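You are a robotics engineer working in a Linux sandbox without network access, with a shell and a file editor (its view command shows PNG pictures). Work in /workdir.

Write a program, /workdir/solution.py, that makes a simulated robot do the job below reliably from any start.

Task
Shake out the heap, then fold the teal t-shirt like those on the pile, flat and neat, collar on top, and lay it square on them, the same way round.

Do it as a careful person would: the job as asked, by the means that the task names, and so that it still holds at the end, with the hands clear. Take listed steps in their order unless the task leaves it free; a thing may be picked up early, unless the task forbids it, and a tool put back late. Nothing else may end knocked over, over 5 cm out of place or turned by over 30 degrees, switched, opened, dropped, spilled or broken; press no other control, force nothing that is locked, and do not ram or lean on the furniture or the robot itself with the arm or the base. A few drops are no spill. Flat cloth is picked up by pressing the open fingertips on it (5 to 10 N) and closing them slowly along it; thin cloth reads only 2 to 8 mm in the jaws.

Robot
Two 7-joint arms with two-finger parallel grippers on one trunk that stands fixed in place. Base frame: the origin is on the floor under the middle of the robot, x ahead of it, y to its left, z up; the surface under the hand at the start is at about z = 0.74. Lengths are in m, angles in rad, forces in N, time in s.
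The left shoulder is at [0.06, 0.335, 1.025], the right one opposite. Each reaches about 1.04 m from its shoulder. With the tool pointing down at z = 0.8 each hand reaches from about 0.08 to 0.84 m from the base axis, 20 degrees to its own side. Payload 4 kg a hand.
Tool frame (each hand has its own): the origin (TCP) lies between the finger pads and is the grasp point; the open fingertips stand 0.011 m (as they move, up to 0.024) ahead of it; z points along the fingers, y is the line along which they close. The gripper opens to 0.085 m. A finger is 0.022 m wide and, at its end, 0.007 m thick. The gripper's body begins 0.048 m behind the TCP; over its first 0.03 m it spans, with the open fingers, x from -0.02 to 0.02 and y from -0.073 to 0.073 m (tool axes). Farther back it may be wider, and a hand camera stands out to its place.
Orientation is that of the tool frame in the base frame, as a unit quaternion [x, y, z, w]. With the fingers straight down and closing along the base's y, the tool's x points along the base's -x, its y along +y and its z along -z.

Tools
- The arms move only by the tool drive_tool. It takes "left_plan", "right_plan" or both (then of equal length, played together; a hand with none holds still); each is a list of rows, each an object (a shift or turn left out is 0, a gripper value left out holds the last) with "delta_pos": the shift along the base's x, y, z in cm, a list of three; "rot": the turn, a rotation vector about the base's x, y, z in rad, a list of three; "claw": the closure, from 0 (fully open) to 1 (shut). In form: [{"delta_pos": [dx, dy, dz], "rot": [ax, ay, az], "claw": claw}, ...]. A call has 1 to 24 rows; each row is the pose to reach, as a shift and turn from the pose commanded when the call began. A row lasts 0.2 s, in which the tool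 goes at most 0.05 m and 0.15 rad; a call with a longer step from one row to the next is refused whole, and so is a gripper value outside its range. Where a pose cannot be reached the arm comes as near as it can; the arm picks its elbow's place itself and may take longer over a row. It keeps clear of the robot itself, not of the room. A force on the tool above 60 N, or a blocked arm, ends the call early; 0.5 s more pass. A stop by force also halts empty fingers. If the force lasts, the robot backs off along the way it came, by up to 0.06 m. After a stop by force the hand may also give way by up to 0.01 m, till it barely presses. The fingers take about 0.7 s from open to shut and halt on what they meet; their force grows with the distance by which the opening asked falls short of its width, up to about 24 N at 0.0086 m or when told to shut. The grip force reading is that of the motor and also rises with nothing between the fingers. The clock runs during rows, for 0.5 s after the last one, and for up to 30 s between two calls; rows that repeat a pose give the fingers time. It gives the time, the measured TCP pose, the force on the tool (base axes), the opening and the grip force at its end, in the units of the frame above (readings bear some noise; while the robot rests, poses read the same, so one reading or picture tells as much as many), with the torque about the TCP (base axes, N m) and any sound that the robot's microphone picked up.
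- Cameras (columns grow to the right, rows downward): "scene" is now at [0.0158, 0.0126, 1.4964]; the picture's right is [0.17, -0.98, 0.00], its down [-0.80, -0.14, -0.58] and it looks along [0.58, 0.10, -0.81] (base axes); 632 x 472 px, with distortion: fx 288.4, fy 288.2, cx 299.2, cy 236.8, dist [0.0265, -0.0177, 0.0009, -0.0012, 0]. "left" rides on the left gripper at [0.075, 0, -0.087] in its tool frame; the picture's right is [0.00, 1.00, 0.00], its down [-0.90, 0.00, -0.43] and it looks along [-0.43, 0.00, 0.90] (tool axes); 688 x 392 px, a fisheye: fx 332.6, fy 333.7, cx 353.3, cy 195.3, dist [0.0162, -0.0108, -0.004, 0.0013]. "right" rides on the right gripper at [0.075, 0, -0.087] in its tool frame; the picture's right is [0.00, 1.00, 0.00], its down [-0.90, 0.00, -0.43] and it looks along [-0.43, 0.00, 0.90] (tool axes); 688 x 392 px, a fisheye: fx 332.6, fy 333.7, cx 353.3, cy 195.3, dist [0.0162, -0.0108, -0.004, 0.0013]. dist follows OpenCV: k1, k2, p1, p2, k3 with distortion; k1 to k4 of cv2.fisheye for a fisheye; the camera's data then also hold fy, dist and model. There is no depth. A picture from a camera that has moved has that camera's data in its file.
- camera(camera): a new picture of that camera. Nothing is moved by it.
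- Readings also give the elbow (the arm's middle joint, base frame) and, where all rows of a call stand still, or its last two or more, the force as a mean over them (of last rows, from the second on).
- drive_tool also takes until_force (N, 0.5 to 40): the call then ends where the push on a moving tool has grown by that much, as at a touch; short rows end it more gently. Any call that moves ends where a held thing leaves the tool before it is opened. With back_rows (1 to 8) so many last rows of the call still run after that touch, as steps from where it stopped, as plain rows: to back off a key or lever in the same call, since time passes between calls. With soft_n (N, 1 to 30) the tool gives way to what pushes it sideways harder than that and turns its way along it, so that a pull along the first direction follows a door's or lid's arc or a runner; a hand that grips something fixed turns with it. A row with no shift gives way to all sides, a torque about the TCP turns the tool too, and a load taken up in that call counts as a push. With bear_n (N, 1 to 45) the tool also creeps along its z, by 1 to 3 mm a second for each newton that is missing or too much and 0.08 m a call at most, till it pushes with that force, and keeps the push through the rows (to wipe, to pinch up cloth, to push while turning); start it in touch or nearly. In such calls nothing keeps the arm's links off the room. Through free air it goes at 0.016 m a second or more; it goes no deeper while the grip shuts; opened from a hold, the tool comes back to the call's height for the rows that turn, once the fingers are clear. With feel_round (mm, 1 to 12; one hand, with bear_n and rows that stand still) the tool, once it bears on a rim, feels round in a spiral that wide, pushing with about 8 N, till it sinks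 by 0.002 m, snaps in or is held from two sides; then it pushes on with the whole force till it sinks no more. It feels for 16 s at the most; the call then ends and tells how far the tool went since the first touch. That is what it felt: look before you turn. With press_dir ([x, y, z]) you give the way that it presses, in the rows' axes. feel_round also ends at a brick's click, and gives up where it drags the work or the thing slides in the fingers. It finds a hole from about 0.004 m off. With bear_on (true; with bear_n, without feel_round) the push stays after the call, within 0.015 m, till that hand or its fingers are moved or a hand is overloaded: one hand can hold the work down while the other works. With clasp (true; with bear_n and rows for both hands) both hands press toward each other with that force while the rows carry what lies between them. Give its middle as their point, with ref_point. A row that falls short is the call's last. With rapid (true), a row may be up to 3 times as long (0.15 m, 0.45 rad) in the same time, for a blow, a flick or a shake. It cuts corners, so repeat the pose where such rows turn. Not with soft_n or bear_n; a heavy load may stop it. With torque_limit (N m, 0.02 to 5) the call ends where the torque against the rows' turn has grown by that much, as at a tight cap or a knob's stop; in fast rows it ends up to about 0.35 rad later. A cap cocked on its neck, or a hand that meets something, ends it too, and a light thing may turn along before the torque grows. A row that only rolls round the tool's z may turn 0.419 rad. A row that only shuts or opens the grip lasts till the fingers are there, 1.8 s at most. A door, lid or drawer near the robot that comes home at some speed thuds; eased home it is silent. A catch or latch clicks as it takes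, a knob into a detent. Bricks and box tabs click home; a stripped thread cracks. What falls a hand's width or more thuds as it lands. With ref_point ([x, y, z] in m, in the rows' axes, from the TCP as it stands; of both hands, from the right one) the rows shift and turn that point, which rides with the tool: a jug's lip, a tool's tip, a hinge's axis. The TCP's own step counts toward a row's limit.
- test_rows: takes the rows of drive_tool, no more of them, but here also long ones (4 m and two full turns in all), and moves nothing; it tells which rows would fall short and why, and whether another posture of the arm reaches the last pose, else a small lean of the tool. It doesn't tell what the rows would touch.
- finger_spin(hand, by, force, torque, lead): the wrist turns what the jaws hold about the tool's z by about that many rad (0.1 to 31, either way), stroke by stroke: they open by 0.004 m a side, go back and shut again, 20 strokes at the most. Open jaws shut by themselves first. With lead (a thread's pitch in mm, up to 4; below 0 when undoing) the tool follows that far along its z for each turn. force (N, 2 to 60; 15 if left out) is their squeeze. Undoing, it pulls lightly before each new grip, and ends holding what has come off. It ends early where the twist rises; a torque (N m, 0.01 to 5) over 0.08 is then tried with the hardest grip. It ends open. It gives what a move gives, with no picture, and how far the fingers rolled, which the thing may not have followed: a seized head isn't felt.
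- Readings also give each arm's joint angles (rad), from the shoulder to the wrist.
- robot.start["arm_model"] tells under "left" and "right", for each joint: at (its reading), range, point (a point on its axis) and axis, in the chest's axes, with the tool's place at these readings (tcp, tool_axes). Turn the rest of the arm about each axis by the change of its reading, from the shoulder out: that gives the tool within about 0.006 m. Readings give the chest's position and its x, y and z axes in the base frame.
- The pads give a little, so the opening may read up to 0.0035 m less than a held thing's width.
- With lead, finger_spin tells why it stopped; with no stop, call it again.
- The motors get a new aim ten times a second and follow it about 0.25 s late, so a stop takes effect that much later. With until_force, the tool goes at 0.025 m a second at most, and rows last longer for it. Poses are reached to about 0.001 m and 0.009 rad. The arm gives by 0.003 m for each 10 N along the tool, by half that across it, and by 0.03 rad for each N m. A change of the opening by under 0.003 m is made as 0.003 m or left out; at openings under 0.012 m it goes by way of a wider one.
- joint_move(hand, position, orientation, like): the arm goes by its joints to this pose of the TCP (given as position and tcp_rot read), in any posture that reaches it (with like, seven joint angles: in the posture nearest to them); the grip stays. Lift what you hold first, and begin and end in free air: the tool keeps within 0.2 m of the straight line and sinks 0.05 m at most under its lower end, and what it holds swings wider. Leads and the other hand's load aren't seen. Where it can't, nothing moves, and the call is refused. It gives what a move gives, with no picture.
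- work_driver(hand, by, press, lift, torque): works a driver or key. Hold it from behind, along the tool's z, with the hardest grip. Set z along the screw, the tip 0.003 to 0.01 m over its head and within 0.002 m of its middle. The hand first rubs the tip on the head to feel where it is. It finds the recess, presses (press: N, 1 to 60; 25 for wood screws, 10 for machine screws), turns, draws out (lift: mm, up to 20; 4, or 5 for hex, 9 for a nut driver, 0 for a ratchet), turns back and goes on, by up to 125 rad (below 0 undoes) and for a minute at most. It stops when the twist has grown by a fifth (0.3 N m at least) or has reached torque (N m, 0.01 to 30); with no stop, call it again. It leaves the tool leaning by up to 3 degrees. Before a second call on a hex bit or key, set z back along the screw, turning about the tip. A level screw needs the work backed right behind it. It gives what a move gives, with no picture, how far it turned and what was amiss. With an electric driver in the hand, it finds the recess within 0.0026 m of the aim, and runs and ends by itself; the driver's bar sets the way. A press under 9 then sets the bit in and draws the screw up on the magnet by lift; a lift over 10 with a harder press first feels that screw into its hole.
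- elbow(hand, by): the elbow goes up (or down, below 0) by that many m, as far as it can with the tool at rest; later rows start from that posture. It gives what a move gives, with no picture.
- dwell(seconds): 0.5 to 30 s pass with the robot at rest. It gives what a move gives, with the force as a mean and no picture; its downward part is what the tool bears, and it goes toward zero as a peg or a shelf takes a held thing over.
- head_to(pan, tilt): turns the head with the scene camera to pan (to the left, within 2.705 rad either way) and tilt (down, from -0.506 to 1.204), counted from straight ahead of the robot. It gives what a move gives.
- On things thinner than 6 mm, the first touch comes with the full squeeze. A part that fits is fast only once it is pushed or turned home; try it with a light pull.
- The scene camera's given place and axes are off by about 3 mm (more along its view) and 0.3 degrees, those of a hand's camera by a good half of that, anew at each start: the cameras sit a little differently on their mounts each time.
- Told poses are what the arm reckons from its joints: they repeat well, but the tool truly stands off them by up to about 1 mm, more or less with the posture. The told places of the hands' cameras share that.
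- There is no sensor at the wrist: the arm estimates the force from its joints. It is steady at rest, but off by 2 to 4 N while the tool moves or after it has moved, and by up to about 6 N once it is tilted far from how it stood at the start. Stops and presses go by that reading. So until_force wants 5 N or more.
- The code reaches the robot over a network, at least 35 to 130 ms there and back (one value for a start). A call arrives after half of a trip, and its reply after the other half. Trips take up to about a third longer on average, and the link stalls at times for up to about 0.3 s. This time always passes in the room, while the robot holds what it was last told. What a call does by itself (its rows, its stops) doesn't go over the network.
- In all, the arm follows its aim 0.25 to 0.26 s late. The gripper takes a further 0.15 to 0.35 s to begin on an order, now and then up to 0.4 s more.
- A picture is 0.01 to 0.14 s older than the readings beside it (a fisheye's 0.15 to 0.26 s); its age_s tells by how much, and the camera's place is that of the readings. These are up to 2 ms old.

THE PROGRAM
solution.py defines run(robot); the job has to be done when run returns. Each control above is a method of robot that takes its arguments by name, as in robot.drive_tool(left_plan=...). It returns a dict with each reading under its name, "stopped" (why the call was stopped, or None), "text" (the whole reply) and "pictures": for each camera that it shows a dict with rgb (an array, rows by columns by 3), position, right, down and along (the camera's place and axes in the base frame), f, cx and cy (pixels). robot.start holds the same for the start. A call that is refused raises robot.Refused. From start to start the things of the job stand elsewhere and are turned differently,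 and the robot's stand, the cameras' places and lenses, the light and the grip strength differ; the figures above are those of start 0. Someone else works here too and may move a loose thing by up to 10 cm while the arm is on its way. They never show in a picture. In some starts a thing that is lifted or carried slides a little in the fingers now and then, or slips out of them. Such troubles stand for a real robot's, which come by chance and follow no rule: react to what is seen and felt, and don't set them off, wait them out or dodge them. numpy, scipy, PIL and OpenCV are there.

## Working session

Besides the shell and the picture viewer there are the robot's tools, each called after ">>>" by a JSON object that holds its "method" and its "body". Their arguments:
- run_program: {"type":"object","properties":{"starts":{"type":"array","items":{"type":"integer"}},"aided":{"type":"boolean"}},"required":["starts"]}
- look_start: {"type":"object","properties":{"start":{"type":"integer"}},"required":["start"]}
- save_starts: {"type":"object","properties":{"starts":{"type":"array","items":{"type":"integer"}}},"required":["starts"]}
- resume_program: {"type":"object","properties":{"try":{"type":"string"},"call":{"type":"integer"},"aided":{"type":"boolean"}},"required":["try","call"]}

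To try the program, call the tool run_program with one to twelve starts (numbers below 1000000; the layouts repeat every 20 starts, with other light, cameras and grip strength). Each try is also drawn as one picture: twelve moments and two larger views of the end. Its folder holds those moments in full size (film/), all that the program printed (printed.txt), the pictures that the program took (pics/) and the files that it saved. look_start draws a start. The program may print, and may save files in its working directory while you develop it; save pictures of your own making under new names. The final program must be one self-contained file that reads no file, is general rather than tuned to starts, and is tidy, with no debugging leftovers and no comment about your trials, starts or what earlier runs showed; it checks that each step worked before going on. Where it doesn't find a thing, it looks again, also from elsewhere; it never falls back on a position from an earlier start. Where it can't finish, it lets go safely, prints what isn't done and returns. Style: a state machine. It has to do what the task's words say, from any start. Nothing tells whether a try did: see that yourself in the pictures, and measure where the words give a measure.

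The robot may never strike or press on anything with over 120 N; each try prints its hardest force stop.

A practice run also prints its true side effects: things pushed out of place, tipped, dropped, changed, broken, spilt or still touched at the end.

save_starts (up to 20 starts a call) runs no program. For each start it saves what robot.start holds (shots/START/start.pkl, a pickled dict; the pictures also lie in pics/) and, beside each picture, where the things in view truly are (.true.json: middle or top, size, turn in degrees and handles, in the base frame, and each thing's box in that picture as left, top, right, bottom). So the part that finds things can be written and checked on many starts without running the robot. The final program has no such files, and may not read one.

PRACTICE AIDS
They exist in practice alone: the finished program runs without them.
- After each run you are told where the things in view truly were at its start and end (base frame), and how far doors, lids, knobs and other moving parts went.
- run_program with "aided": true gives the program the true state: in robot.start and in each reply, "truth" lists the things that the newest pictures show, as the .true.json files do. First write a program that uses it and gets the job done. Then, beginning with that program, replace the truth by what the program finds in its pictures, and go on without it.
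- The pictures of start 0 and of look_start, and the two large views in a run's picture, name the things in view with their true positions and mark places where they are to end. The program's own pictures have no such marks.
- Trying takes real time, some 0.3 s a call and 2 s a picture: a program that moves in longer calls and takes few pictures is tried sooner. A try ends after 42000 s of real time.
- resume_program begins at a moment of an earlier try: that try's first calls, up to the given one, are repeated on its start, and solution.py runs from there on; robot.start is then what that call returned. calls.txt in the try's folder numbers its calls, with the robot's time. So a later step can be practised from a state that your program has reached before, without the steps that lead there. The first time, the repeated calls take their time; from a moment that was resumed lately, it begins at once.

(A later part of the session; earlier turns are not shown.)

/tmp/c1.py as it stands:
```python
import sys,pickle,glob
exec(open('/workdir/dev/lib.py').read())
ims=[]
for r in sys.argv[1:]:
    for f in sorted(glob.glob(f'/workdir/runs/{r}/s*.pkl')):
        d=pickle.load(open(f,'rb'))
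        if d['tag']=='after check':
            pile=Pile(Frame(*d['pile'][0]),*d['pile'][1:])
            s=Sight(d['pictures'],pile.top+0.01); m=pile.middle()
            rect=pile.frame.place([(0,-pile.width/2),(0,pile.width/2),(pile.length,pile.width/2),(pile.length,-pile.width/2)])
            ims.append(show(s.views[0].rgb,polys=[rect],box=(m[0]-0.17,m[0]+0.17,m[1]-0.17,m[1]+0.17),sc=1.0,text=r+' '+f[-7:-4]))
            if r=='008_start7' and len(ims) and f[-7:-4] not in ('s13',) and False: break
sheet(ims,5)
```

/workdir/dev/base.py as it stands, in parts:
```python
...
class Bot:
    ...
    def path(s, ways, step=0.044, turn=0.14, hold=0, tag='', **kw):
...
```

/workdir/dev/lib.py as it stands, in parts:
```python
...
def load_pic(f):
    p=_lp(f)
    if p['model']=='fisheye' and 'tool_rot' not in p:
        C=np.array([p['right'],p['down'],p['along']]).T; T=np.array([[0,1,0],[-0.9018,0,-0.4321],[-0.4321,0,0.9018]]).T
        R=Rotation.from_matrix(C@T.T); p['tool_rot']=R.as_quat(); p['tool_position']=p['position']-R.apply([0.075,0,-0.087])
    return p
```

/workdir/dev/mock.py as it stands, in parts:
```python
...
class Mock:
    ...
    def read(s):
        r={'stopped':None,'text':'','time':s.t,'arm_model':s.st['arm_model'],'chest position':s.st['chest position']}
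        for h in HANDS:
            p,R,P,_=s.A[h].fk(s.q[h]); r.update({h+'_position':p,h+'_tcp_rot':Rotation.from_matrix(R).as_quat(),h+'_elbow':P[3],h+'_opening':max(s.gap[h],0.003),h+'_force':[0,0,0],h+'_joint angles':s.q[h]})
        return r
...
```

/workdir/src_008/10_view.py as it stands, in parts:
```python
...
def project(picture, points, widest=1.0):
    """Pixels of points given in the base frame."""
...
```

>>> {"method": "run_program", "body": {"starts": [21,34,27,36,25,61,74,67,76,65,77,79], "aided": true}}

```text
start 21: the program ran to its end; ended at 236 s after 114 calls; force stops 0; side effects: none; picture: runs/009_start21/film.png
truly, at the start (base frame, m): teal t-shirt middle [0.545, 0.019, 0.774], its own corners (two of the hem, then the upper outer ends) [[0.449, -0.012, 0.743], [0.541, -0.016, 0.741], [0.614, -0.053, 0.744], [0.511, 0.114, 0.741]], the middle of its top edge [0.64, 0.059, 0.751], 23% lying open; pot saucer middle [0.567, 0.37, 0.749], turned -90.0 degrees; can pot middle [0.567, 0.47, 0.767], turned -90.0 degrees; coir block middle [0.567, 0.555, 0.772], turned -90.0 degrees; bee pick middle [0.567, 0.625, 0.794], turned -90.0 degrees; tea towel middle [0.741, 0.455, 0.767], its own corners [[0.645, 0.532, 0.755], [0.723, 0.523, 0.766], [0.829, 0.349, 0.755], [0.7, 0.516, 0.791]], 19% lying open; gift tray middle [0.737, 0.48, 0.752], turned -90.0 degrees
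truly, at the end (base frame, m): teal t-shirt middle [0.735, -0.301, 0.794], its own corners (two of the hem, then the upper outer ends) [[0.81, -0.214, 0.79], [0.819, -0.372, 0.788], [0.763, -0.328, 0.785], [0.785, -0.268, 0.786]], the middle of its top edge [0.835, -0.299, 0.782], 30% lying open; folded teal t-shirt middle [0.739, -0.302, 0.77], turned -84.0 degrees; folded teal t-shirt middle [0.744, -0.294, 0.75], turned -86.0 degrees

start 34: the program ran to its end; ended at 214 s after 113 calls; force stops 0; side effects: none; picture: runs/009_start34/film.png
truly, at the start (base frame, m): teal t-shirt middle [0.549, 0.041, 0.774], its own corners (two of the hem, then the upper outer ends) [[0.645, 0.073, 0.743], [0.553, 0.076, 0.741], [0.48, 0.113, 0.744], [0.583, -0.054, 0.741]], the middle of its top edge [0.454, 0.001, 0.751], 23% lying open; folded teal t-shirt middle [0.687, -0.296, 0.77], turned -110.0 degrees; pot saucer middle [0.567, 0.37, 0.749], turned -90.0 degrees; folded teal t-shirt middle [0.69, -0.293, 0.75], turned -113.0 degrees; can pot middle [0.567, 0.47, 0.767], turned -90.0 degrees; tea towel middle [0.74, 0.455, 0.767], its own corners [[0.644, 0.533, 0.755], [0.723, 0.523, 0.766], [0.829, 0.35, 0.755], [0.7, 0.516, 0.791]], 19% lying open; coir block middle [0.567, 0.555, 0.772], turned -90.0 degrees
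truly, at the end (base frame, m): teal t-shirt middle [0.677, -0.291, 0.794], its own corners (two of the hem, then the upper outer ends) [[0.776, -0.278, 0.788], [0.738, -0.368, 0.788], [0.721, -0.26, 0.79], [0.704, -0.34, 0.806]], the middle of its top edge [0.771, -0.322, 0.784], 28% lying open; folded teal t-shirt middle [0.687, -0.296, 0.77], turned -110.0 degrees; folded teal t-shirt middle [0.69, -0.293, 0.75], turned -113.0 degrees

start 27: the program ran to its end; ended at 109 s after 52 calls; force stops 0; side effects: none; picture: runs/009_start27/film.png
truly, at the start (base frame, m): teal t-shirt middle [0.545, 0.019, 0.774], its own corners (two of the hem, then the upper outer ends) [[0.449, -0.012, 0.743], [0.541, -0.016, 0.741], [0.614, -0.053, 0.744], [0.511, 0.115, 0.741]], the middle of its top edge [0.64, 0.06, 0.751], 23% lying open; pot saucer middle [0.567, 0.37, 0.749], turned -90.0 degrees; can pot middle [0.567, 0.47, 0.767], turned -90.0 degrees; tea towel middle [0.74, 0.455, 0.767], its own corners [[0.644, 0.533, 0.755], [0.723, 0.523, 0.766], [0.829, 0.35, 0.755], [0.7, 0.516, 0.791]], 19% lying open; coir block middle [0.567, 0.555, 0.772], turned -90.0 degrees; gift tray middle [0.737, 0.48, 0.752], turned -90.0 degrees
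truly, at the end (base frame, m): teal t-shirt middle [0.469, 0.064, 0.745], its own corners (two of the hem, then the upper outer ends) [[0.604, 0.268, 0.744], [0.692, 0.004, 0.745], [0.459, -0.112, 0.741], [0.306, 0.21, 0.748]], the middle of its top edge [0.309, 0.001, 0.742], 92% lying open; pot saucer middle [0.567, 0.37, 0.749], turned -90.0 degrees; can pot middle [0.567, 0.47, 0.767], turned -90.0 degrees; tea towel middle [0.74, 0.455, 0.767], its own corners [[0.644, 0.533, 0.755], [0.723, 0.523, 0.766], [0.829, 0.35, 0.755], [0.7, 0.516, 0.791]], 19% lying open; gift tray middle [0.737, 0.48, 0.752], turned -90.0 degrees; coir block middle [0.567, 0.555, 0.772], turned -90.0 degrees; planter leaflet middle [0.948, 0.44, 0.873], turned -90.0 degrees

start 36: the program ran to its end; ended at 223 s after 116 calls; force stops 0; side effects: none; picture: runs/009_start36/film.png
truly, at the start (base frame, m): teal t-shirt middle [0.545, 0.019, 0.774], its own corners (two of the hem, then the upper outer ends) [[0.449, -0.012, 0.743], [0.541, -0.016, 0.741], [0.614, -0.053, 0.744], [0.511, 0.115, 0.741]], the middle of its top edge [0.64, 0.06, 0.751], 23% lying open; pot saucer middle [0.567, 0.37, 0.749], turned -90.0 degrees; can pot middle [0.567, 0.47, 0.767], turned -90.0 degrees; tea towel middle [0.74, 0.455, 0.767], its own corners [[0.644, 0.533, 0.755], [0.723, 0.523, 0.766], [0.829, 0.35, 0.755], [0.7, 0.516, 0.791]], 19% lying open; coir block middle [0.567, 0.555, 0.772], turned -90.0 degrees; folded teal t-shirt middle [0.642, -0.279, 0.77], turned -59.0 degrees; folded teal t-shirt middle [0.642, -0.272, 0.75], turned -62.0 degrees; gift tray middle [0.737, 0.48, 0.752], turned -90.0 degrees; bee pick middle [0.567, 0.625, 0.794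], turned -90.0 degrees; pick holder middle [0.567, 0.628, 0.755], turned -90.0 degrees
truly, at the end (base frame, m): teal t-shirt middle [0.638, -0.286, 0.795], its own corners (two of the hem, then the upper outer ends) [[0.678, -0.176, 0.785], [0.719, -0.289, 0.791], [0.666, -0.308, 0.789], [0.682, -0.306, 0.807]], the middle of its top edge [0.727, -0.244, 0.782], 29% lying open; folded teal t-shirt middle [0.642, -0.279, 0.77], turned -59.0 degrees; folded teal t-shirt middle [0.642, -0.272, 0.75], turned -62.0 degrees

start 25: the program ran to its end; ended at 198 s after 117 calls; force stops 0; side effects: none; picture: runs/009_start25/film.png
truly, at the start (base frame, m): teal t-shirt middle [0.549, 0.041, 0.774], its own corners (two of the hem, then the upper outer ends) [[0.645, 0.072, 0.743], [0.553, 0.076, 0.741], [0.48, 0.113, 0.744], [0.583, -0.054, 0.741]], the middle of its top edge [0.454, 0.001, 0.751], 23% lying open; folded teal t-shirt middle [0.608, -0.243, 0.77], turned -82.0 degrees; pot saucer middle [0.567, 0.37, 0.749], turned -90.0 degrees; folded teal t-shirt middle [0.613, -0.234, 0.75], turned -85.0 degrees; can pot middle [0.567, 0.47, 0.767], turned -90.0 degrees; coir block middle [0.567, 0.555, 0.772], turned -90.0 degrees; bee pick middle [0.567, 0.625, 0.794], turned -90.0 degrees
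truly, at the end (base frame, m): teal t-shirt middle [0.594, -0.243, 0.793], its own corners (two of the hem, then the upper outer ends) [[0.673, -0.18, 0.788], [0.684, -0.286, 0.792], [0.611, -0.193, 0.794], [0.638, -0.288, 0.8]], the middle of its top edge [0.692, -0.223, 0.782], 28% lying open; folded teal t-shirt middle [0.608, -0.243, 0.77], turned -82.0 degrees; folded teal t-shirt middle [0.613, -0.234, 0.75], turned -85.0 degrees

start 61: the program ran to its end; ended at 232 s after 115 calls; force stops 0; side effects: none; picture: runs/009_start61/film.png
truly, at the start (base frame, m): teal t-shirt middle [0.545, 0.019, 0.774], its own corners (two of the hem, then the upper outer ends) [[0.449, -0.012, 0.743], [0.541, -0.016, 0.741], [0.614, -0.053, 0.744], [0.511, 0.115, 0.741]], the middle of its top edge [0.64, 0.06, 0.751], 23% lying open; pot saucer middle [0.567, 0.37, 0.749], turned -90.0 degrees; can pot middle [0.567, 0.47, 0.767], turned -90.0 degrees; tea towel middle [0.74, 0.455, 0.767], its own corners [[0.644, 0.533, 0.755], [0.723, 0.523, 0.766], [0.829, 0.35, 0.755], [0.7, 0.516, 0.791]], 19% lying open
truly, at the end (base frame, m): teal t-shirt middle [0.709, -0.271, 0.798], its own corners (two of the hem, then the upper outer ends) [[0.799, -0.259, 0.782], [0.686, -0.209, 0.746], [0.681, -0.368, 0.786], [0.715, -0.228, 0.803]], the middle of its top edge [0.808, -0.314, 0.782], 30% lying open; folded teal t-shirt middle [0.739, -0.301, 0.77], turned -84.0 degrees; folded teal t-shirt middle [0.744, -0.293, 0.75], turned -86.0 degrees

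start 74: the program ran to its end; ended at 223 s after 112 calls; force stops 0; side effects: none; picture: runs/009_start74/film.png
truly, at the start (base frame, m): teal t-shirt middle [0.549, 0.041, 0.774], its own corners (two of the hem, then the upper outer ends) [[0.645, 0.073, 0.743], [0.553, 0.076, 0.741], [0.48, 0.113, 0.744], [0.583, -0.054, 0.741]], the middle of its top edge [0.454, 0.001, 0.751], 23% lying open; folded teal t-shirt middle [0.687, -0.296, 0.77], turned -110.0 degrees; folded teal t-shirt middle [0.69, -0.293, 0.75], turned -113.0 degrees; pot saucer middle [0.567, 0.37, 0.749], turned -90.0 degrees; can pot middle [0.567, 0.47, 0.767], turned -90.0 degrees; coir block middle [0.567, 0.555, 0.772], turned -90.0 degrees
truly, at the end (base frame, m): teal t-shirt middle [0.68, -0.278, 0.795], its own corners (two of the hem, then the upper outer ends) [[0.77, -0.298, 0.794], [0.735, -0.36, 0.786], [0.706, -0.272, 0.786], [0.658, -0.275, 0.798]], the middle of its top edge [0.774, -0.328, 0.782], 29% lying open; folded teal t-shirt middle [0.687, -0.296, 0.77], turned -110.0 degrees; folded teal t-shirt middle [0.69, -0.293, 0.75], turned -113.0 degrees

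start 67: the program ran to its end; ended at 221 s after 117 calls; force stops 0; side effects: none; picture: runs/009_start67/film.png
truly, at the start (base frame, m): teal t-shirt middle [0.545, 0.019, 0.774], its own corners (two of the hem, then the upper outer ends) [[0.449, -0.012, 0.743], [0.541, -0.016, 0.741], [0.614, -0.053, 0.744], [0.511, 0.115, 0.741]], the middle of its top edge [0.64, 0.06, 0.751], 23% lying open; folded teal t-shirt middle [0.736, -0.321, 0.77], turned -76.0 degrees; pot saucer middle [0.567, 0.37, 0.749], turned -90.0 degrees; folded teal t-shirt middle [0.74, -0.311, 0.75], turned -79.0 degrees; can pot middle [0.567, 0.47, 0.767], turned -90.0 degrees; coir block middle [0.567, 0.555, 0.772], turned -90.0 degrees
truly, at the end (base frame, m): teal t-shirt middle [0.72, -0.306, 0.796], its own corners (two of the hem, then the upper outer ends) [[0.825, -0.267, 0.801], [0.824, -0.342, 0.796], [0.669, -0.36, 0.79], [0.678, -0.238, 0.791]], the middle of its top edge [0.814, -0.309, 0.798], 27% lying open; folded teal t-shirt middle [0.736, -0.321, 0.77], turned -76.0 degrees; folded teal t-shirt middle [0.74, -0.311, 0.75], turned -79.0 degrees

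start 76: the program ran to its end; ended at 214 s after 115 calls; force stops 0; side effects: none; picture: runs/009_start76/film.png
truly, at the start (base frame, m): teal t-shirt middle [0.545, 0.019, 0.774], its own corners (two of the hem, then the upper outer ends) [[0.449, -0.012, 0.743], [0.541, -0.016, 0.741], [0.614, -0.053, 0.744], [0.511, 0.115, 0.741]], the middle of its top edge [0.64, 0.06, 0.751], 23% lying open; folded teal t-shirt middle [0.642, -0.279, 0.77], turned -59.0 degrees; pot saucer middle [0.567, 0.37, 0.749], turned -90.0 degrees; folded teal t-shirt middle [0.642, -0.272, 0.75], turned -62.0 degrees
truly, at the end (base frame, m): teal t-shirt middle [0.604, -0.271, 0.802], its own corners (two of the hem, then the upper outer ends) [[0.695, -0.227, 0.792], [0.56, -0.216, 0.752], [0.617, -0.364, 0.782], [0.547, -0.237, 0.804]], the middle of its top edge [0.701, -0.237, 0.786], 27% lying open; folded teal t-shirt middle [0.642, -0.279, 0.77], turned -59.0 degrees; folded teal t-shirt middle [0.642, -0.272, 0.75], turned -62.0 degrees

start 65: the program ran to its end; ended at 202 s after 116 calls; force stops 0; side effects: none; picture: runs/009_start65/film.png
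truly, at the start (base frame, m): teal t-shirt middle [0.549, 0.041, 0.774], its own corners (two of the hem, then the upper outer ends) [[0.645, 0.072, 0.743], [0.553, 0.076, 0.741], [0.48, 0.113, 0.744], [0.583, -0.054, 0.741]], the middle of its top edge [0.454, 0.001, 0.751], 23% lying open; folded teal t-shirt middle [0.608, -0.243, 0.77], turned -82.0 degrees; folded teal t-shirt middle [0.613, -0.234, 0.75], turned -85.0 degrees; pot saucer middle [0.567, 0.37, 0.749], turned -90.0 degrees
truly, at the end (base frame, m): teal t-shirt middle [0.576, -0.222, 0.8], its own corners (two of the hem, then the upper outer ends) [[0.662, -0.208, 0.786], [0.581, -0.155, 0.778], [0.553, -0.239, 0.793], [0.584, -0.267, 0.811]], the middle of its top edge [0.682, -0.249, 0.783], 26% lying open; folded teal t-shirt middle [0.608, -0.243, 0.77], turned -82.0 degrees; folded teal t-shirt middle [0.613, -0.234, 0.75], turned -85.0 degrees

start 77: the program ran to its end; ended at 203 s after 103 calls; force stops 0; side effects: shirt is still touched; picture: runs/009_start77/film.png
truly, at the start (base frame, m): teal t-shirt middle [0.549, 0.041, 0.774], its own corners (two of the hem, then the upper outer ends) [[0.645, 0.073, 0.743], [0.553, 0.076, 0.741], [0.48, 0.113, 0.744], [0.583, -0.054, 0.741]], the middle of its top edge [0.454, 0.001, 0.751], 23% lying open; pot saucer middle [0.567, 0.37, 0.749], turned -90.0 degrees
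truly, at the end (base frame, m): teal t-shirt middle [0.587, 0.105, 0.753], its own corners (two of the hem, then the upper outer ends) [[0.643, 0.171, 0.759], [0.67, 0.109, 0.75], [0.596, 0.119, 0.744], [0.626, 0.072, 0.757]], the middle of its top edge [0.67, 0.136, 0.76], 27% lying open; pot saucer middle [0.567, 0.37, 0.749], turned -90.0 degrees; can pot middle [0.567, 0.47, 0.767], turned -90.0 degrees; tea towel middle [0.74, 0.455, 0.767], its own corners [[0.644, 0.533, 0.755], [0.723, 0.523, 0.766], [0.829, 0.35, 0.755], [0.7, 0.516, 0.791]], 19% lying open; gift tray middle [0.737, 0.48, 0.752], turned -90.0 degrees; coir block middle [0.567, 0.555, 0.772], turned -90.0 degrees; planter leaflet middle [0.948, 0.44, 0.873], turned -90.0 degrees; folded teal t-shirt middle [0.699, -0.32, 0.75], turned -101.0 degrees; folded teal t-shirt middle [0.694, -0.324, 0.77], turned -98.0 degrees; bee pick middle [0.567, 0.625, 0.794], turned -90.0 degrees; pick holder middle [0.567, 0.628, 0.755], turned -90.0 degrees

start 79: the program ran to its end; ended at 231 s after 116 calls; force stops 0; side effects: none; picture: runs/009_start79/film.png
truly, at the start (base frame, m): teal t-shirt middle [0.545, 0.019, 0.774], its own corners (two of the hem, then the upper outer ends) [[0.449, -0.012, 0.743], [0.541, -0.016, 0.741], [0.614, -0.053, 0.744], [0.511, 0.115, 0.741]], the middle of its top edge [0.64, 0.06, 0.751], 23% lying open; folded teal t-shirt middle [0.598, -0.277, 0.77], turned -60.0 degrees; folded teal t-shirt middle [0.598, -0.27, 0.75], turned -63.0 degrees; pot saucer middle [0.567, 0.37, 0.749], turned -90.0 degrees
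truly, at the end (base frame, m): teal t-shirt middle [0.577, -0.28, 0.796], its own corners (two of the hem, then the upper outer ends) [[0.654, -0.206, 0.797], [0.691, -0.271, 0.797], [0.599, -0.336, 0.796], [0.511, -0.291, 0.792]], the middle of its top edge [0.656, -0.235, 0.789], 28% lying open; folded teal t-shirt middle [0.598, -0.277, 0.77], turned -60.0 degrees; folded teal t-shirt middle [0.598, -0.27, 0.75], turned -63.0 degrees
```

```bash
cd /workdir; for s in 21 34 27 36 25 61 74 67 76 65 77 79; do echo -n "$s: "; grep -E '^->|TROUBLE|overhang|Error' runs/009_start$s/log.txt | tr '\n' ';' | sed 's/->  //g; s/EXAMINE;//g' | cut -c1-250; echo; done; python3 /tmp/c1.py 009_start{21,34,36,25,61,74,67,76,65,79}
```

```text
21: SHAKE_OUT;LAY_OUT;FOLD_SIDE;FOLD_SIDE;FOLD_HEM;STACK;CHECK;DONE;overhang 0.01517249891648978;

34: SHAKE_OUT;LAY_OUT;FOLD_SIDE;FOLD_SIDE;FOLD_HEM;STACK;CHECK;DONE;overhang 0.013782957724500722;

27: SHAKE_OUT;LAY_OUT;FOLD_SIDE;TROUBLE in fold_side the shirt has been moved;

36: SHAKE_OUT;LAY_OUT;FOLD_SIDE;FOLD_SIDE;FOLD_HEM;STACK;CHECK;DONE;overhang 0.013380892111019393;

25: SHAKE_OUT;LAY_OUT;FOLD_SIDE;FOLD_SIDE;FOLD_HEM;STACK;CHECK;DONE;overhang 0.011663389652166928;

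61: SHAKE_OUT;LAY_OUT;FOLD_SIDE;FOLD_SIDE;FOLD_HEM;STACK;CHECK;STACK;overhang 0.0314176353987429;

74: SHAKE_OUT;LAY_OUT;FOLD_SIDE;FOLD_SIDE;FOLD_HEM;STACK;CHECK;STACK;overhang 0.03374000031476351;

67: SHAKE_OUT;LAY_OUT;FOLD_SIDE;FOLD_SIDE;FOLD_HEM;STACK;CHECK;STACK;overhang 0.024236762747921803;

76: SHAKE_OUT;LAY_OUT;FOLD_SIDE;FOLD_SIDE;FOLD_HEM;STACK;CHECK;STACK;overhang 0.0311381403056452;

65: SHAKE_OUT;LAY_OUT;FOLD_SIDE;FOLD_SIDE;FOLD_HEM;STACK;CHECK;STACK;overhang 0.02601437739050748;

77: SHAKE_OUT;LAY_OUT;FOLD_SIDE;FOLD_SIDE;FOLD_HEM;STACK;TROUBLE in stack the cloth isn't in the fingers;

79: SHAKE_OUT;LAY_OUT;FOLD_SIDE;FOLD_SIDE;FOLD_HEM;STACK;CHECK;DONE;overhang 0.013181997432193018;
```

View /workdir/pics/a.png

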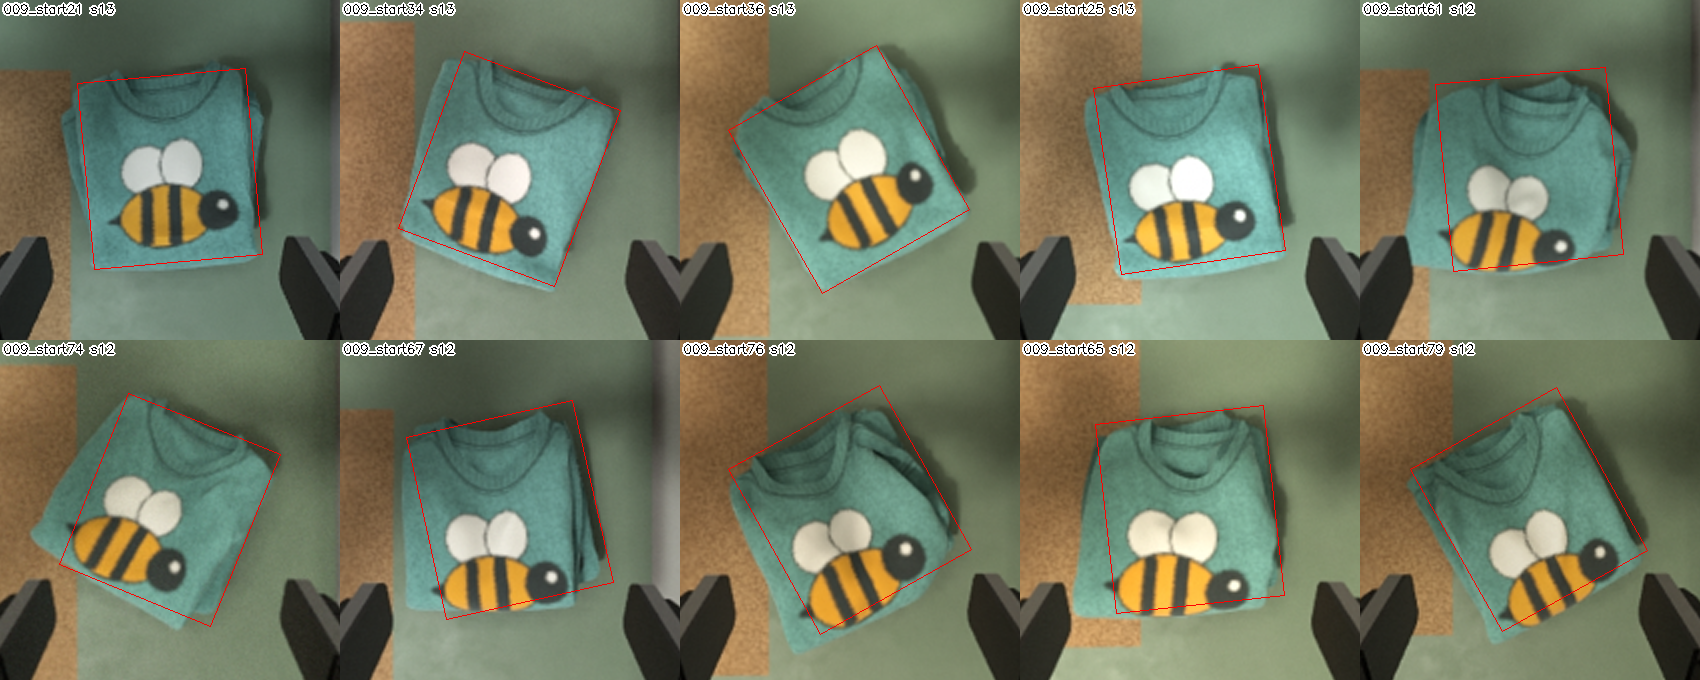

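```bash
cd /workdir; python3 - <<'E'
import glob,cv2,numpy as np
rows=[]
for s in (21,34,36,25):
    fs=sorted(glob.glob(f'runs/009_start{s}/pics/*_scene.png'))[-3:]+sorted(glob.glob(f'runs/009_start{s}/pics/*_left.png'))[-1:]
    ims=[]
    for k,f in enumerate(fs):
        im=cv2.imread(f)
        if k<3:
            import json,sys
            sys.path.insert(0,'dev')
            exec(open('dev/lib.py').read()) if 'project' not in globals() else None
            p=load_pic(f); P={21:(0.74,-0.3),34:(0.69,-0.3),36:(0.64,-0.28),25:(0.61,-0.24)}[s]
            c=project(p,np.array([[0.39,0.04,0.92] if k==0 else [P[0]+0.05,P[1],0.88] if k==1 else [P[0],P[1],0.8]]))[0].astype(int)
            h=(110,80,70)[k]; im=cv2.copyMakeBorder(im,200,200,200,200,0)[c[1]+200-h:c[1]+200+h,c[0]+200-h:c[0]+200+h]
            im=cv2.resize(im,(380,380),interpolation=cv2.INTER_CUBIC)
        else: im=im[:380,100:600]
        ims.append(im)
    rows.append(np.hstack(ims))
cv2.imwrite('pics/a.png',np.vstack(rows))
E
for s in 21 34 36 25; do awk '/-> +STACK/{f=1} f{print} /after stack/{exit}' runs/009_start$s/log.txt | grep -v '^==' | tail -11 | grep -v "^->" | cut -c1-175 | awk 'NR==1||NR==2||NR>=9'; done
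```

```text
    truth own [[0.849, -0.217, 0.833], [0.843, -0.353, 0.839], [0.845, -0.321, 0.9], [0.844, -0.272, 0.869]] neck [0.876, -0.301, 0.827] top 1.018 open 0.1 centre [0.855, -0.2
    truth own [[0.845, -0.217, 0.833], [0.839, -0.354, 0.84], [0.842, -0.321, 0.9], [0.838, -0.274, 0.869]] neck [0.868, -0.301, 0.827] top 1.018 open 0.1 centre [0.853, -0.29
#75 release/drive t=221.7 L p[ 0.629 -0.237  0.873] F[ 0.  1. -0.] o0.0304 g0 ey0.08 j7 -1.9 R p[ 0.64  -0.367  0.874] F[ 0.  0. -0.] o0.0300 g0 ey-0.25 j7 -1.4 real 3798
    truth own [[0.81, -0.214, 0.79], [0.819, -0.372, 0.788], [0.763, -0.328, 0.785], [0.785, -0.268, 0.786]] neck [0.835, -0.299, 0.782] top 0.816 open 0.3 centre [0.735, -0.3
    truth own [[0.824, -0.309, 0.83], [0.786, -0.389, 0.836], [0.819, -0.303, 0.894], [0.803, -0.39, 0.9]] neck [0.841, -0.36, 0.834] top 1.015 open 0.11 centre [0.803, -0.342
    truth own [[0.814, -0.309, 0.829], [0.782, -0.386, 0.836], [0.817, -0.302, 0.895], [0.801, -0.389, 0.9]] neck [0.831, -0.356, 0.832] top 1.015 open 0.11 centre [0.801, -0.
#74 release/drive t=197.2 L p[ 0.613 -0.19   0.866] F[0. 0. 0.] o0.0304 g0 ey0.14 j7 -1.3 R p[ 0.565 -0.315  0.87 ] F[ 1.  0. -2.] o0.0304 g0 ey-0.22 j7 -2.0 real 3354
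    truth own [[0.776, -0.278, 0.788], [0.738, -0.368, 0.788], [0.721, -0.26, 0.79], [0.704, -0.34, 0.806]] neck [0.771, -0.322, 0.784] top 0.814 open 0.28 centre [0.677, -0.2
    truth own [[0.695, -0.171, 0.826], [0.749, -0.273, 0.839], [0.74, -0.263, 0.913], [0.767, -0.259, 0.897]] neck [0.759, -0.225, 0.82] top 1.018 open 0.1 centre [0.736, -0.2
    truth own [[0.695, -0.171, 0.826], [0.747, -0.274, 0.839], [0.74, -0.263, 0.912], [0.766, -0.259, 0.897]] neck [0.757, -0.226, 0.82] top 1.018 open 0.1 centre [0.735, -0.2
#77 release/drive t=207.2 L p[ 0.513 -0.269  0.864] F[-1. -1. -0.] o0.0300 g0 ey0.01 j7 -2.5 R p[ 0.576 -0.381  0.867] F[-1. -0.  2.] o0.0304 g0 ey-0.28 j7 -1.0 real 3373
    truth own [[0.678, -0.176, 0.785], [0.719, -0.289, 0.791], [0.666, -0.308, 0.789], [0.682, -0.306, 0.807]] neck [0.727, -0.244, 0.782] top 0.815 open 0.29 centre [0.638, -
#75 stack/drive t=178.9 L p[ 0.706 -0.156  1.023] F[-2. -2.  0.] o0.0068 g18 ey0.14 j7 -2.1 R p[ 0.725 -0.291  1.026] F[-0.  1. -1.] o0.0068 g20 ey-0.28 j7 -1.4 real 2810
    truth own [[0.699, -0.189, 0.83], [0.709, -0.282, 0.838], [0.706, -0.181, 0.908], [0.732, -0.273, 0.904]] neck [0.728, -0.222, 0.826] top 1.02 open 0.09 centre [0.715, -0.
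#78 release/drive t=184.8 L p[ 0.494 -0.186  0.867] F[ 1. -1.  1.] o0.0296 g0 ey0.11 j7 -1.7 R p[ 0.514 -0.322  0.87 ] F[-0. -1. -0.] o0.0300 g0 ey-0.30 j7 -1.0 real 3057
    truth own [[0.673, -0.18, 0.788], [0.684, -0.286, 0.792], [0.611, -0.193, 0.794], [0.638, -0.288, 0.8]] neck [0.692, -0.223, 0.782] top 0.813 open 0.28 centre [0.594, -0.2
```

```bash
cd /workdir && wc -l src/*.py dev/*.py && cat src/00_head.py src/10_view.py
```

```text
   25 src/00_head.py
  183 src/10_view.py
  238 src/20_shirt.py
   64 src/25_pile.py
  183 src/30_motion.py
  158 src/40_cloth.py
  402 src/50_job.py
   84 dev/base.py
   45 dev/clear.py
   19 dev/e1.py
   44 dev/e2.py
   28 dev/e3.py
   20 dev/e4.py
   24 dev/e5.py
   41 dev/geo.py
   31 dev/kin.py
   34 dev/lib.py
   48 dev/mock.py
   15 dev/sheet.py
   55 dev/tail.py
   15 dev/top.py
   42 dev/x1.py
   26 dev/x2.py
   93 dev/x3.py
 1917 total
"""Shakes out a t-shirt, folds it like those on the pile and lays it on them.

The shirt is lifted by two ends, pulled taut and shaken, then taken by its hem and trailed out face down.
Its sides and its hem are folded in to the pile's size. Lifted by the folded end and trailed onto the pile,
the package turns print up. After every step the hand cameras look how the shirt lies.
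"""

import enum
import functools
import itertools
from typing import NamedTuple

import cv2
import numpy as np
from scipy import ndimage, optimize
from scipy.spatial.transform import Rotation

TABLE_Z = 0.741
WALL_Y = -0.485


class Trouble(Exception):
    """A step didn't go as planned."""


# ---------------------------------------------------------------- pictures

RES = 0.002                                   # side of a top view's cell
ORIGIN = np.array([0.14, -0.56])              # base x, y of its first cell
CELLS = (450, 560)
GRID = ORIGIN + RES * np.stack(np.indices(CELLS), -1)
FINGER_BOXES = (((-0.014, 0.015), (0.039, 0.056), (-0.03, 0.015)),
                ((-0.02, 0.023), (0.036, 0.078), (-0.06, -0.022)))


def unit(v):
    v = np.asarray(v, float)
    return v / (np.linalg.norm(v) + 1e-12)


def heading(angle):
    return np.array([np.cos(angle), np.sin(angle)])


def bearing(v):
    return float(np.arctan2(v[1], v[0]))


def wrap(angle):
    return (angle + np.pi) % (2 * np.pi) - np.pi


def axes(angle):
    """Rows: the direction at this angle and the one to its left."""
    return np.array([heading(angle), heading(angle + np.pi / 2)])


def disc(radius):
    n = 2 * int(round(radius / RES)) + 1
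    return cv2.getStructuringElement(cv2.MORPH_ELLIPSE, (n, n))


def morph(mask, operation, radius):
    return cv2.morphologyEx(mask.astype(np.uint8), operation, disc(radius)) > 0


def grow(mask, radius):
    return morph(mask, cv2.MORPH_DILATE, radius)


def area(mask):
    return float(mask.sum()) * RES ** 2


def blobs(mask, least):
    """Connected parts of at least this area, the largest first."""
    count, labels, stats, _ = cv2.connectedComponentsWithStats(mask.astype(np.uint8))
    order = sorted(range(1, count), key=lambda i: -stats[i, 4])
    return [labels == i for i in order if stats[i, 4] * RES ** 2 >= least]


def around(point, radius):
    return np.linalg.norm(GRID - point, axis=-1) < radius


def centroid(mask):
    return GRID[mask].mean(0)


def outline(mask):
    contours, _ = cv2.findContours(mask.astype(np.uint8), cv2.RETR_EXTERNAL, cv2.CHAIN_APPROX_NONE)
    return ORIGIN + RES * max(contours, key=len)[:, 0, ::-1]


def fill(polygon):
    mask = np.zeros(CELLS, np.uint8)
    cv2.fillPoly(mask, [np.round((polygon - ORIGIN)[:, ::-1] / RES * 8).astype(np.int32)], 1, shift=3)
    return mask > 0


def sample(image, points, order=0):
    cells = (np.asarray(points) - ORIGIN) / RES
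    return ndimage.map_coordinates(image.astype(np.float32), np.moveaxis(np.atleast_2d(cells), -1, 0), order=order)


def project(picture, points, widest=1.0):
    """Pixels of points given in the base frame."""
    offset = points - picture["position"]
    x, y, z = (offset @ np.asarray(picture[axis]) for axis in ("right", "down", "along"))
    k = picture["dist"]
    if picture["model"] == "fisheye":
        r = np.hypot(x, y) + 1e-12
        angle = np.arctan2(r, z)
        a2 = angle ** 2
        scale = angle * (1 + a2 * (k[0] + a2 * (k[1] + a2 * (k[2] + a2 * k[3])))) / r
        u, v, seen = scale * x, scale * y, angle < widest
    else:
        a, b = x / np.maximum(z, 1e-3), y / np.maximum(z, 1e-3)
        r2 = a * a + b * b
        scale = 1 + r2 * (k[0] + r2 * (k[1] + r2 * k[4]))
        u = a * scale + 2 * k[2] * a * b + k[3] * (r2 + 2 * a * a)
        v = b * scale + k[2] * (r2 + 2 * b * b) + 2 * k[3] * a * b
        seen = r2 < 2.2
    pixels = np.stack([picture["f"] * u + picture["cx"], picture["fy"] * v + picture["cy"]], -1)
    return np.where(seen[..., None], pixels, -1e4).astype(np.float32)


def clear_of_fingers(picture):
    """The pixels of a picture that the open fingers of the camera's own hand don't cover."""
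    clear = np.ones(picture["rgb"].shape[:2], np.uint8)
    if "tool_rot" not in picture:
        return clear
    tool = Rotation.from_quat(picture["tool_rot"])
    for side in (-1, 1):
        for box in FINGER_BOXES:
            corners = np.array(list(itertools.product(*box))) * (1, side, 1)
            pixels = project(picture, picture["tool_position"] + tool.apply(corners), widest=2.0)
            cv2.fillConvexPoly(clear, cv2.convexHull(pixels.astype(np.int32)), 0)
    return clear


def chroma(rgb):
    """Green over red, blue over green and brightness, as logarithms."""
    logs = np.log(rgb.astype(np.float32) + 4)
    return np.stack([logs[..., 1] - logs[..., 0], logs[..., 2] - logs[..., 1], logs[..., 1]], -1)


def table_colour(picture):
    """The chroma of the green table top in this picture."""
    near = GRID[60:330:3, 50:510:3]
    pixels = project(picture, np.dstack([near, np.full(near.shape[:2], TABLE_Z)]))
    rgb = cv2.remap(cv2.blur(picture["rgb"], (3, 3)), pixels, None, cv2.INTER_LINEAR).reshape(-1, 3)
    tones = chroma(rgb[(rgb[:, 1] > 70) & (rgb[:, 1] < 250)])
    green = tones[(tones[:, 0] - tones[:, 1] > 0.19) & (np.abs(tones[:, 0] + tones[:, 1] + 0.05) < 0.22)]
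    if len(green) < 200:
        return np.array([0.12, -0.17, np.log(175.0)])
    colour = np.median(green, 0)
    for _ in range(3):
        colour = np.median(green[np.linalg.norm(green[:, :2] - colour[:2], axis=1) < 0.12], 0)
    return colour


def classify(rgb, table):
    """Masks of the shirts' teal, their print's colours and the bare work surface."""
    green, blue, light = np.moveaxis(chroma(cv2.GaussianBlur(rgb, (0, 0), 0.7)) - table, -1, 0)
    orange = (blue < -0.36) & (green < -0.2)
    black = (light < -0.85) & (green < 0.08) & ~orange
    teal = (green + blue > 0.16) & (green > 0.07) & ~black
    white = (blue - 0.6 * green > 0.13) & (green < 0.0) & (green > -0.25) & (light > -0.35)
    bare = (np.abs(blue - 0.6 * green + 0.02) < 0.13) & (green > -0.5) & (green < 0.1) & (light > -0.8)
    return {"teal": teal, "orange": orange, "black": black, "white": white, "bare": bare & ~teal}


class View:
    """One picture laid out on a level plane."""

    def __init__(self, picture, z):
        pixels = project(picture, np.dstack([GRID, np.full(CELLS, z)]))
        self.rgb = cv2.remap(picture["rgb"], pixels, None, cv2.INTER_LINEAR)
        clear = clear_of_fingers(picture)
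        self.seen = morph(cv2.remap(clear, pixels, None, cv2.INTER_NEAREST), cv2.MORPH_ERODE, 0.004)
        self.eye = np.asarray(picture["position"], float)
        self.masks = {name: mask & self.seen for name, mask in classify(self.rgb, table_colour(picture)).items()}
        teal = morph(self.masks["teal"], cv2.MORPH_OPEN, 0.002)
        marks = morph(self.masks["orange"] | self.masks["black"] | self.masks["white"], cv2.MORPH_CLOSE, 0.008)
        hull = np.zeros(CELLS, bool)
        for part in blobs(morph(teal, cv2.MORPH_CLOSE, 0.004), 0.002):
            hull |= fill(cv2.convexHull(outline(part).astype(np.float32))[:, 0])
        cloth = morph(teal | (marks & grow(hull, 0.004)), cv2.MORPH_CLOSE, 0.003)
        self.cloth = morph(ndimage.binary_fill_holes(cloth), cv2.MORPH_OPEN, 0.003)


class Sight:
    """What several views agree on."""

    def __init__(self, pictures, z):
        self.pictures, self.z = pictures, z
        self.views = [View(picture, z) for picture in pictures]
        self.seen = np.any([view.seen for view in self.views], 0)
        self.cloth = morph(self.everywhere([view.cloth for view in self.views]), cv2.MORPH_CLOSE, 0.003)

    def everywhere(self, masks):
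        return self.seen & np.all([mask | ~view.seen for mask, view in zip(masks, self.views)], 0)

    def anywhere(self, name):
        return np.any([view.masks[name] for view in self.views], 0)
```

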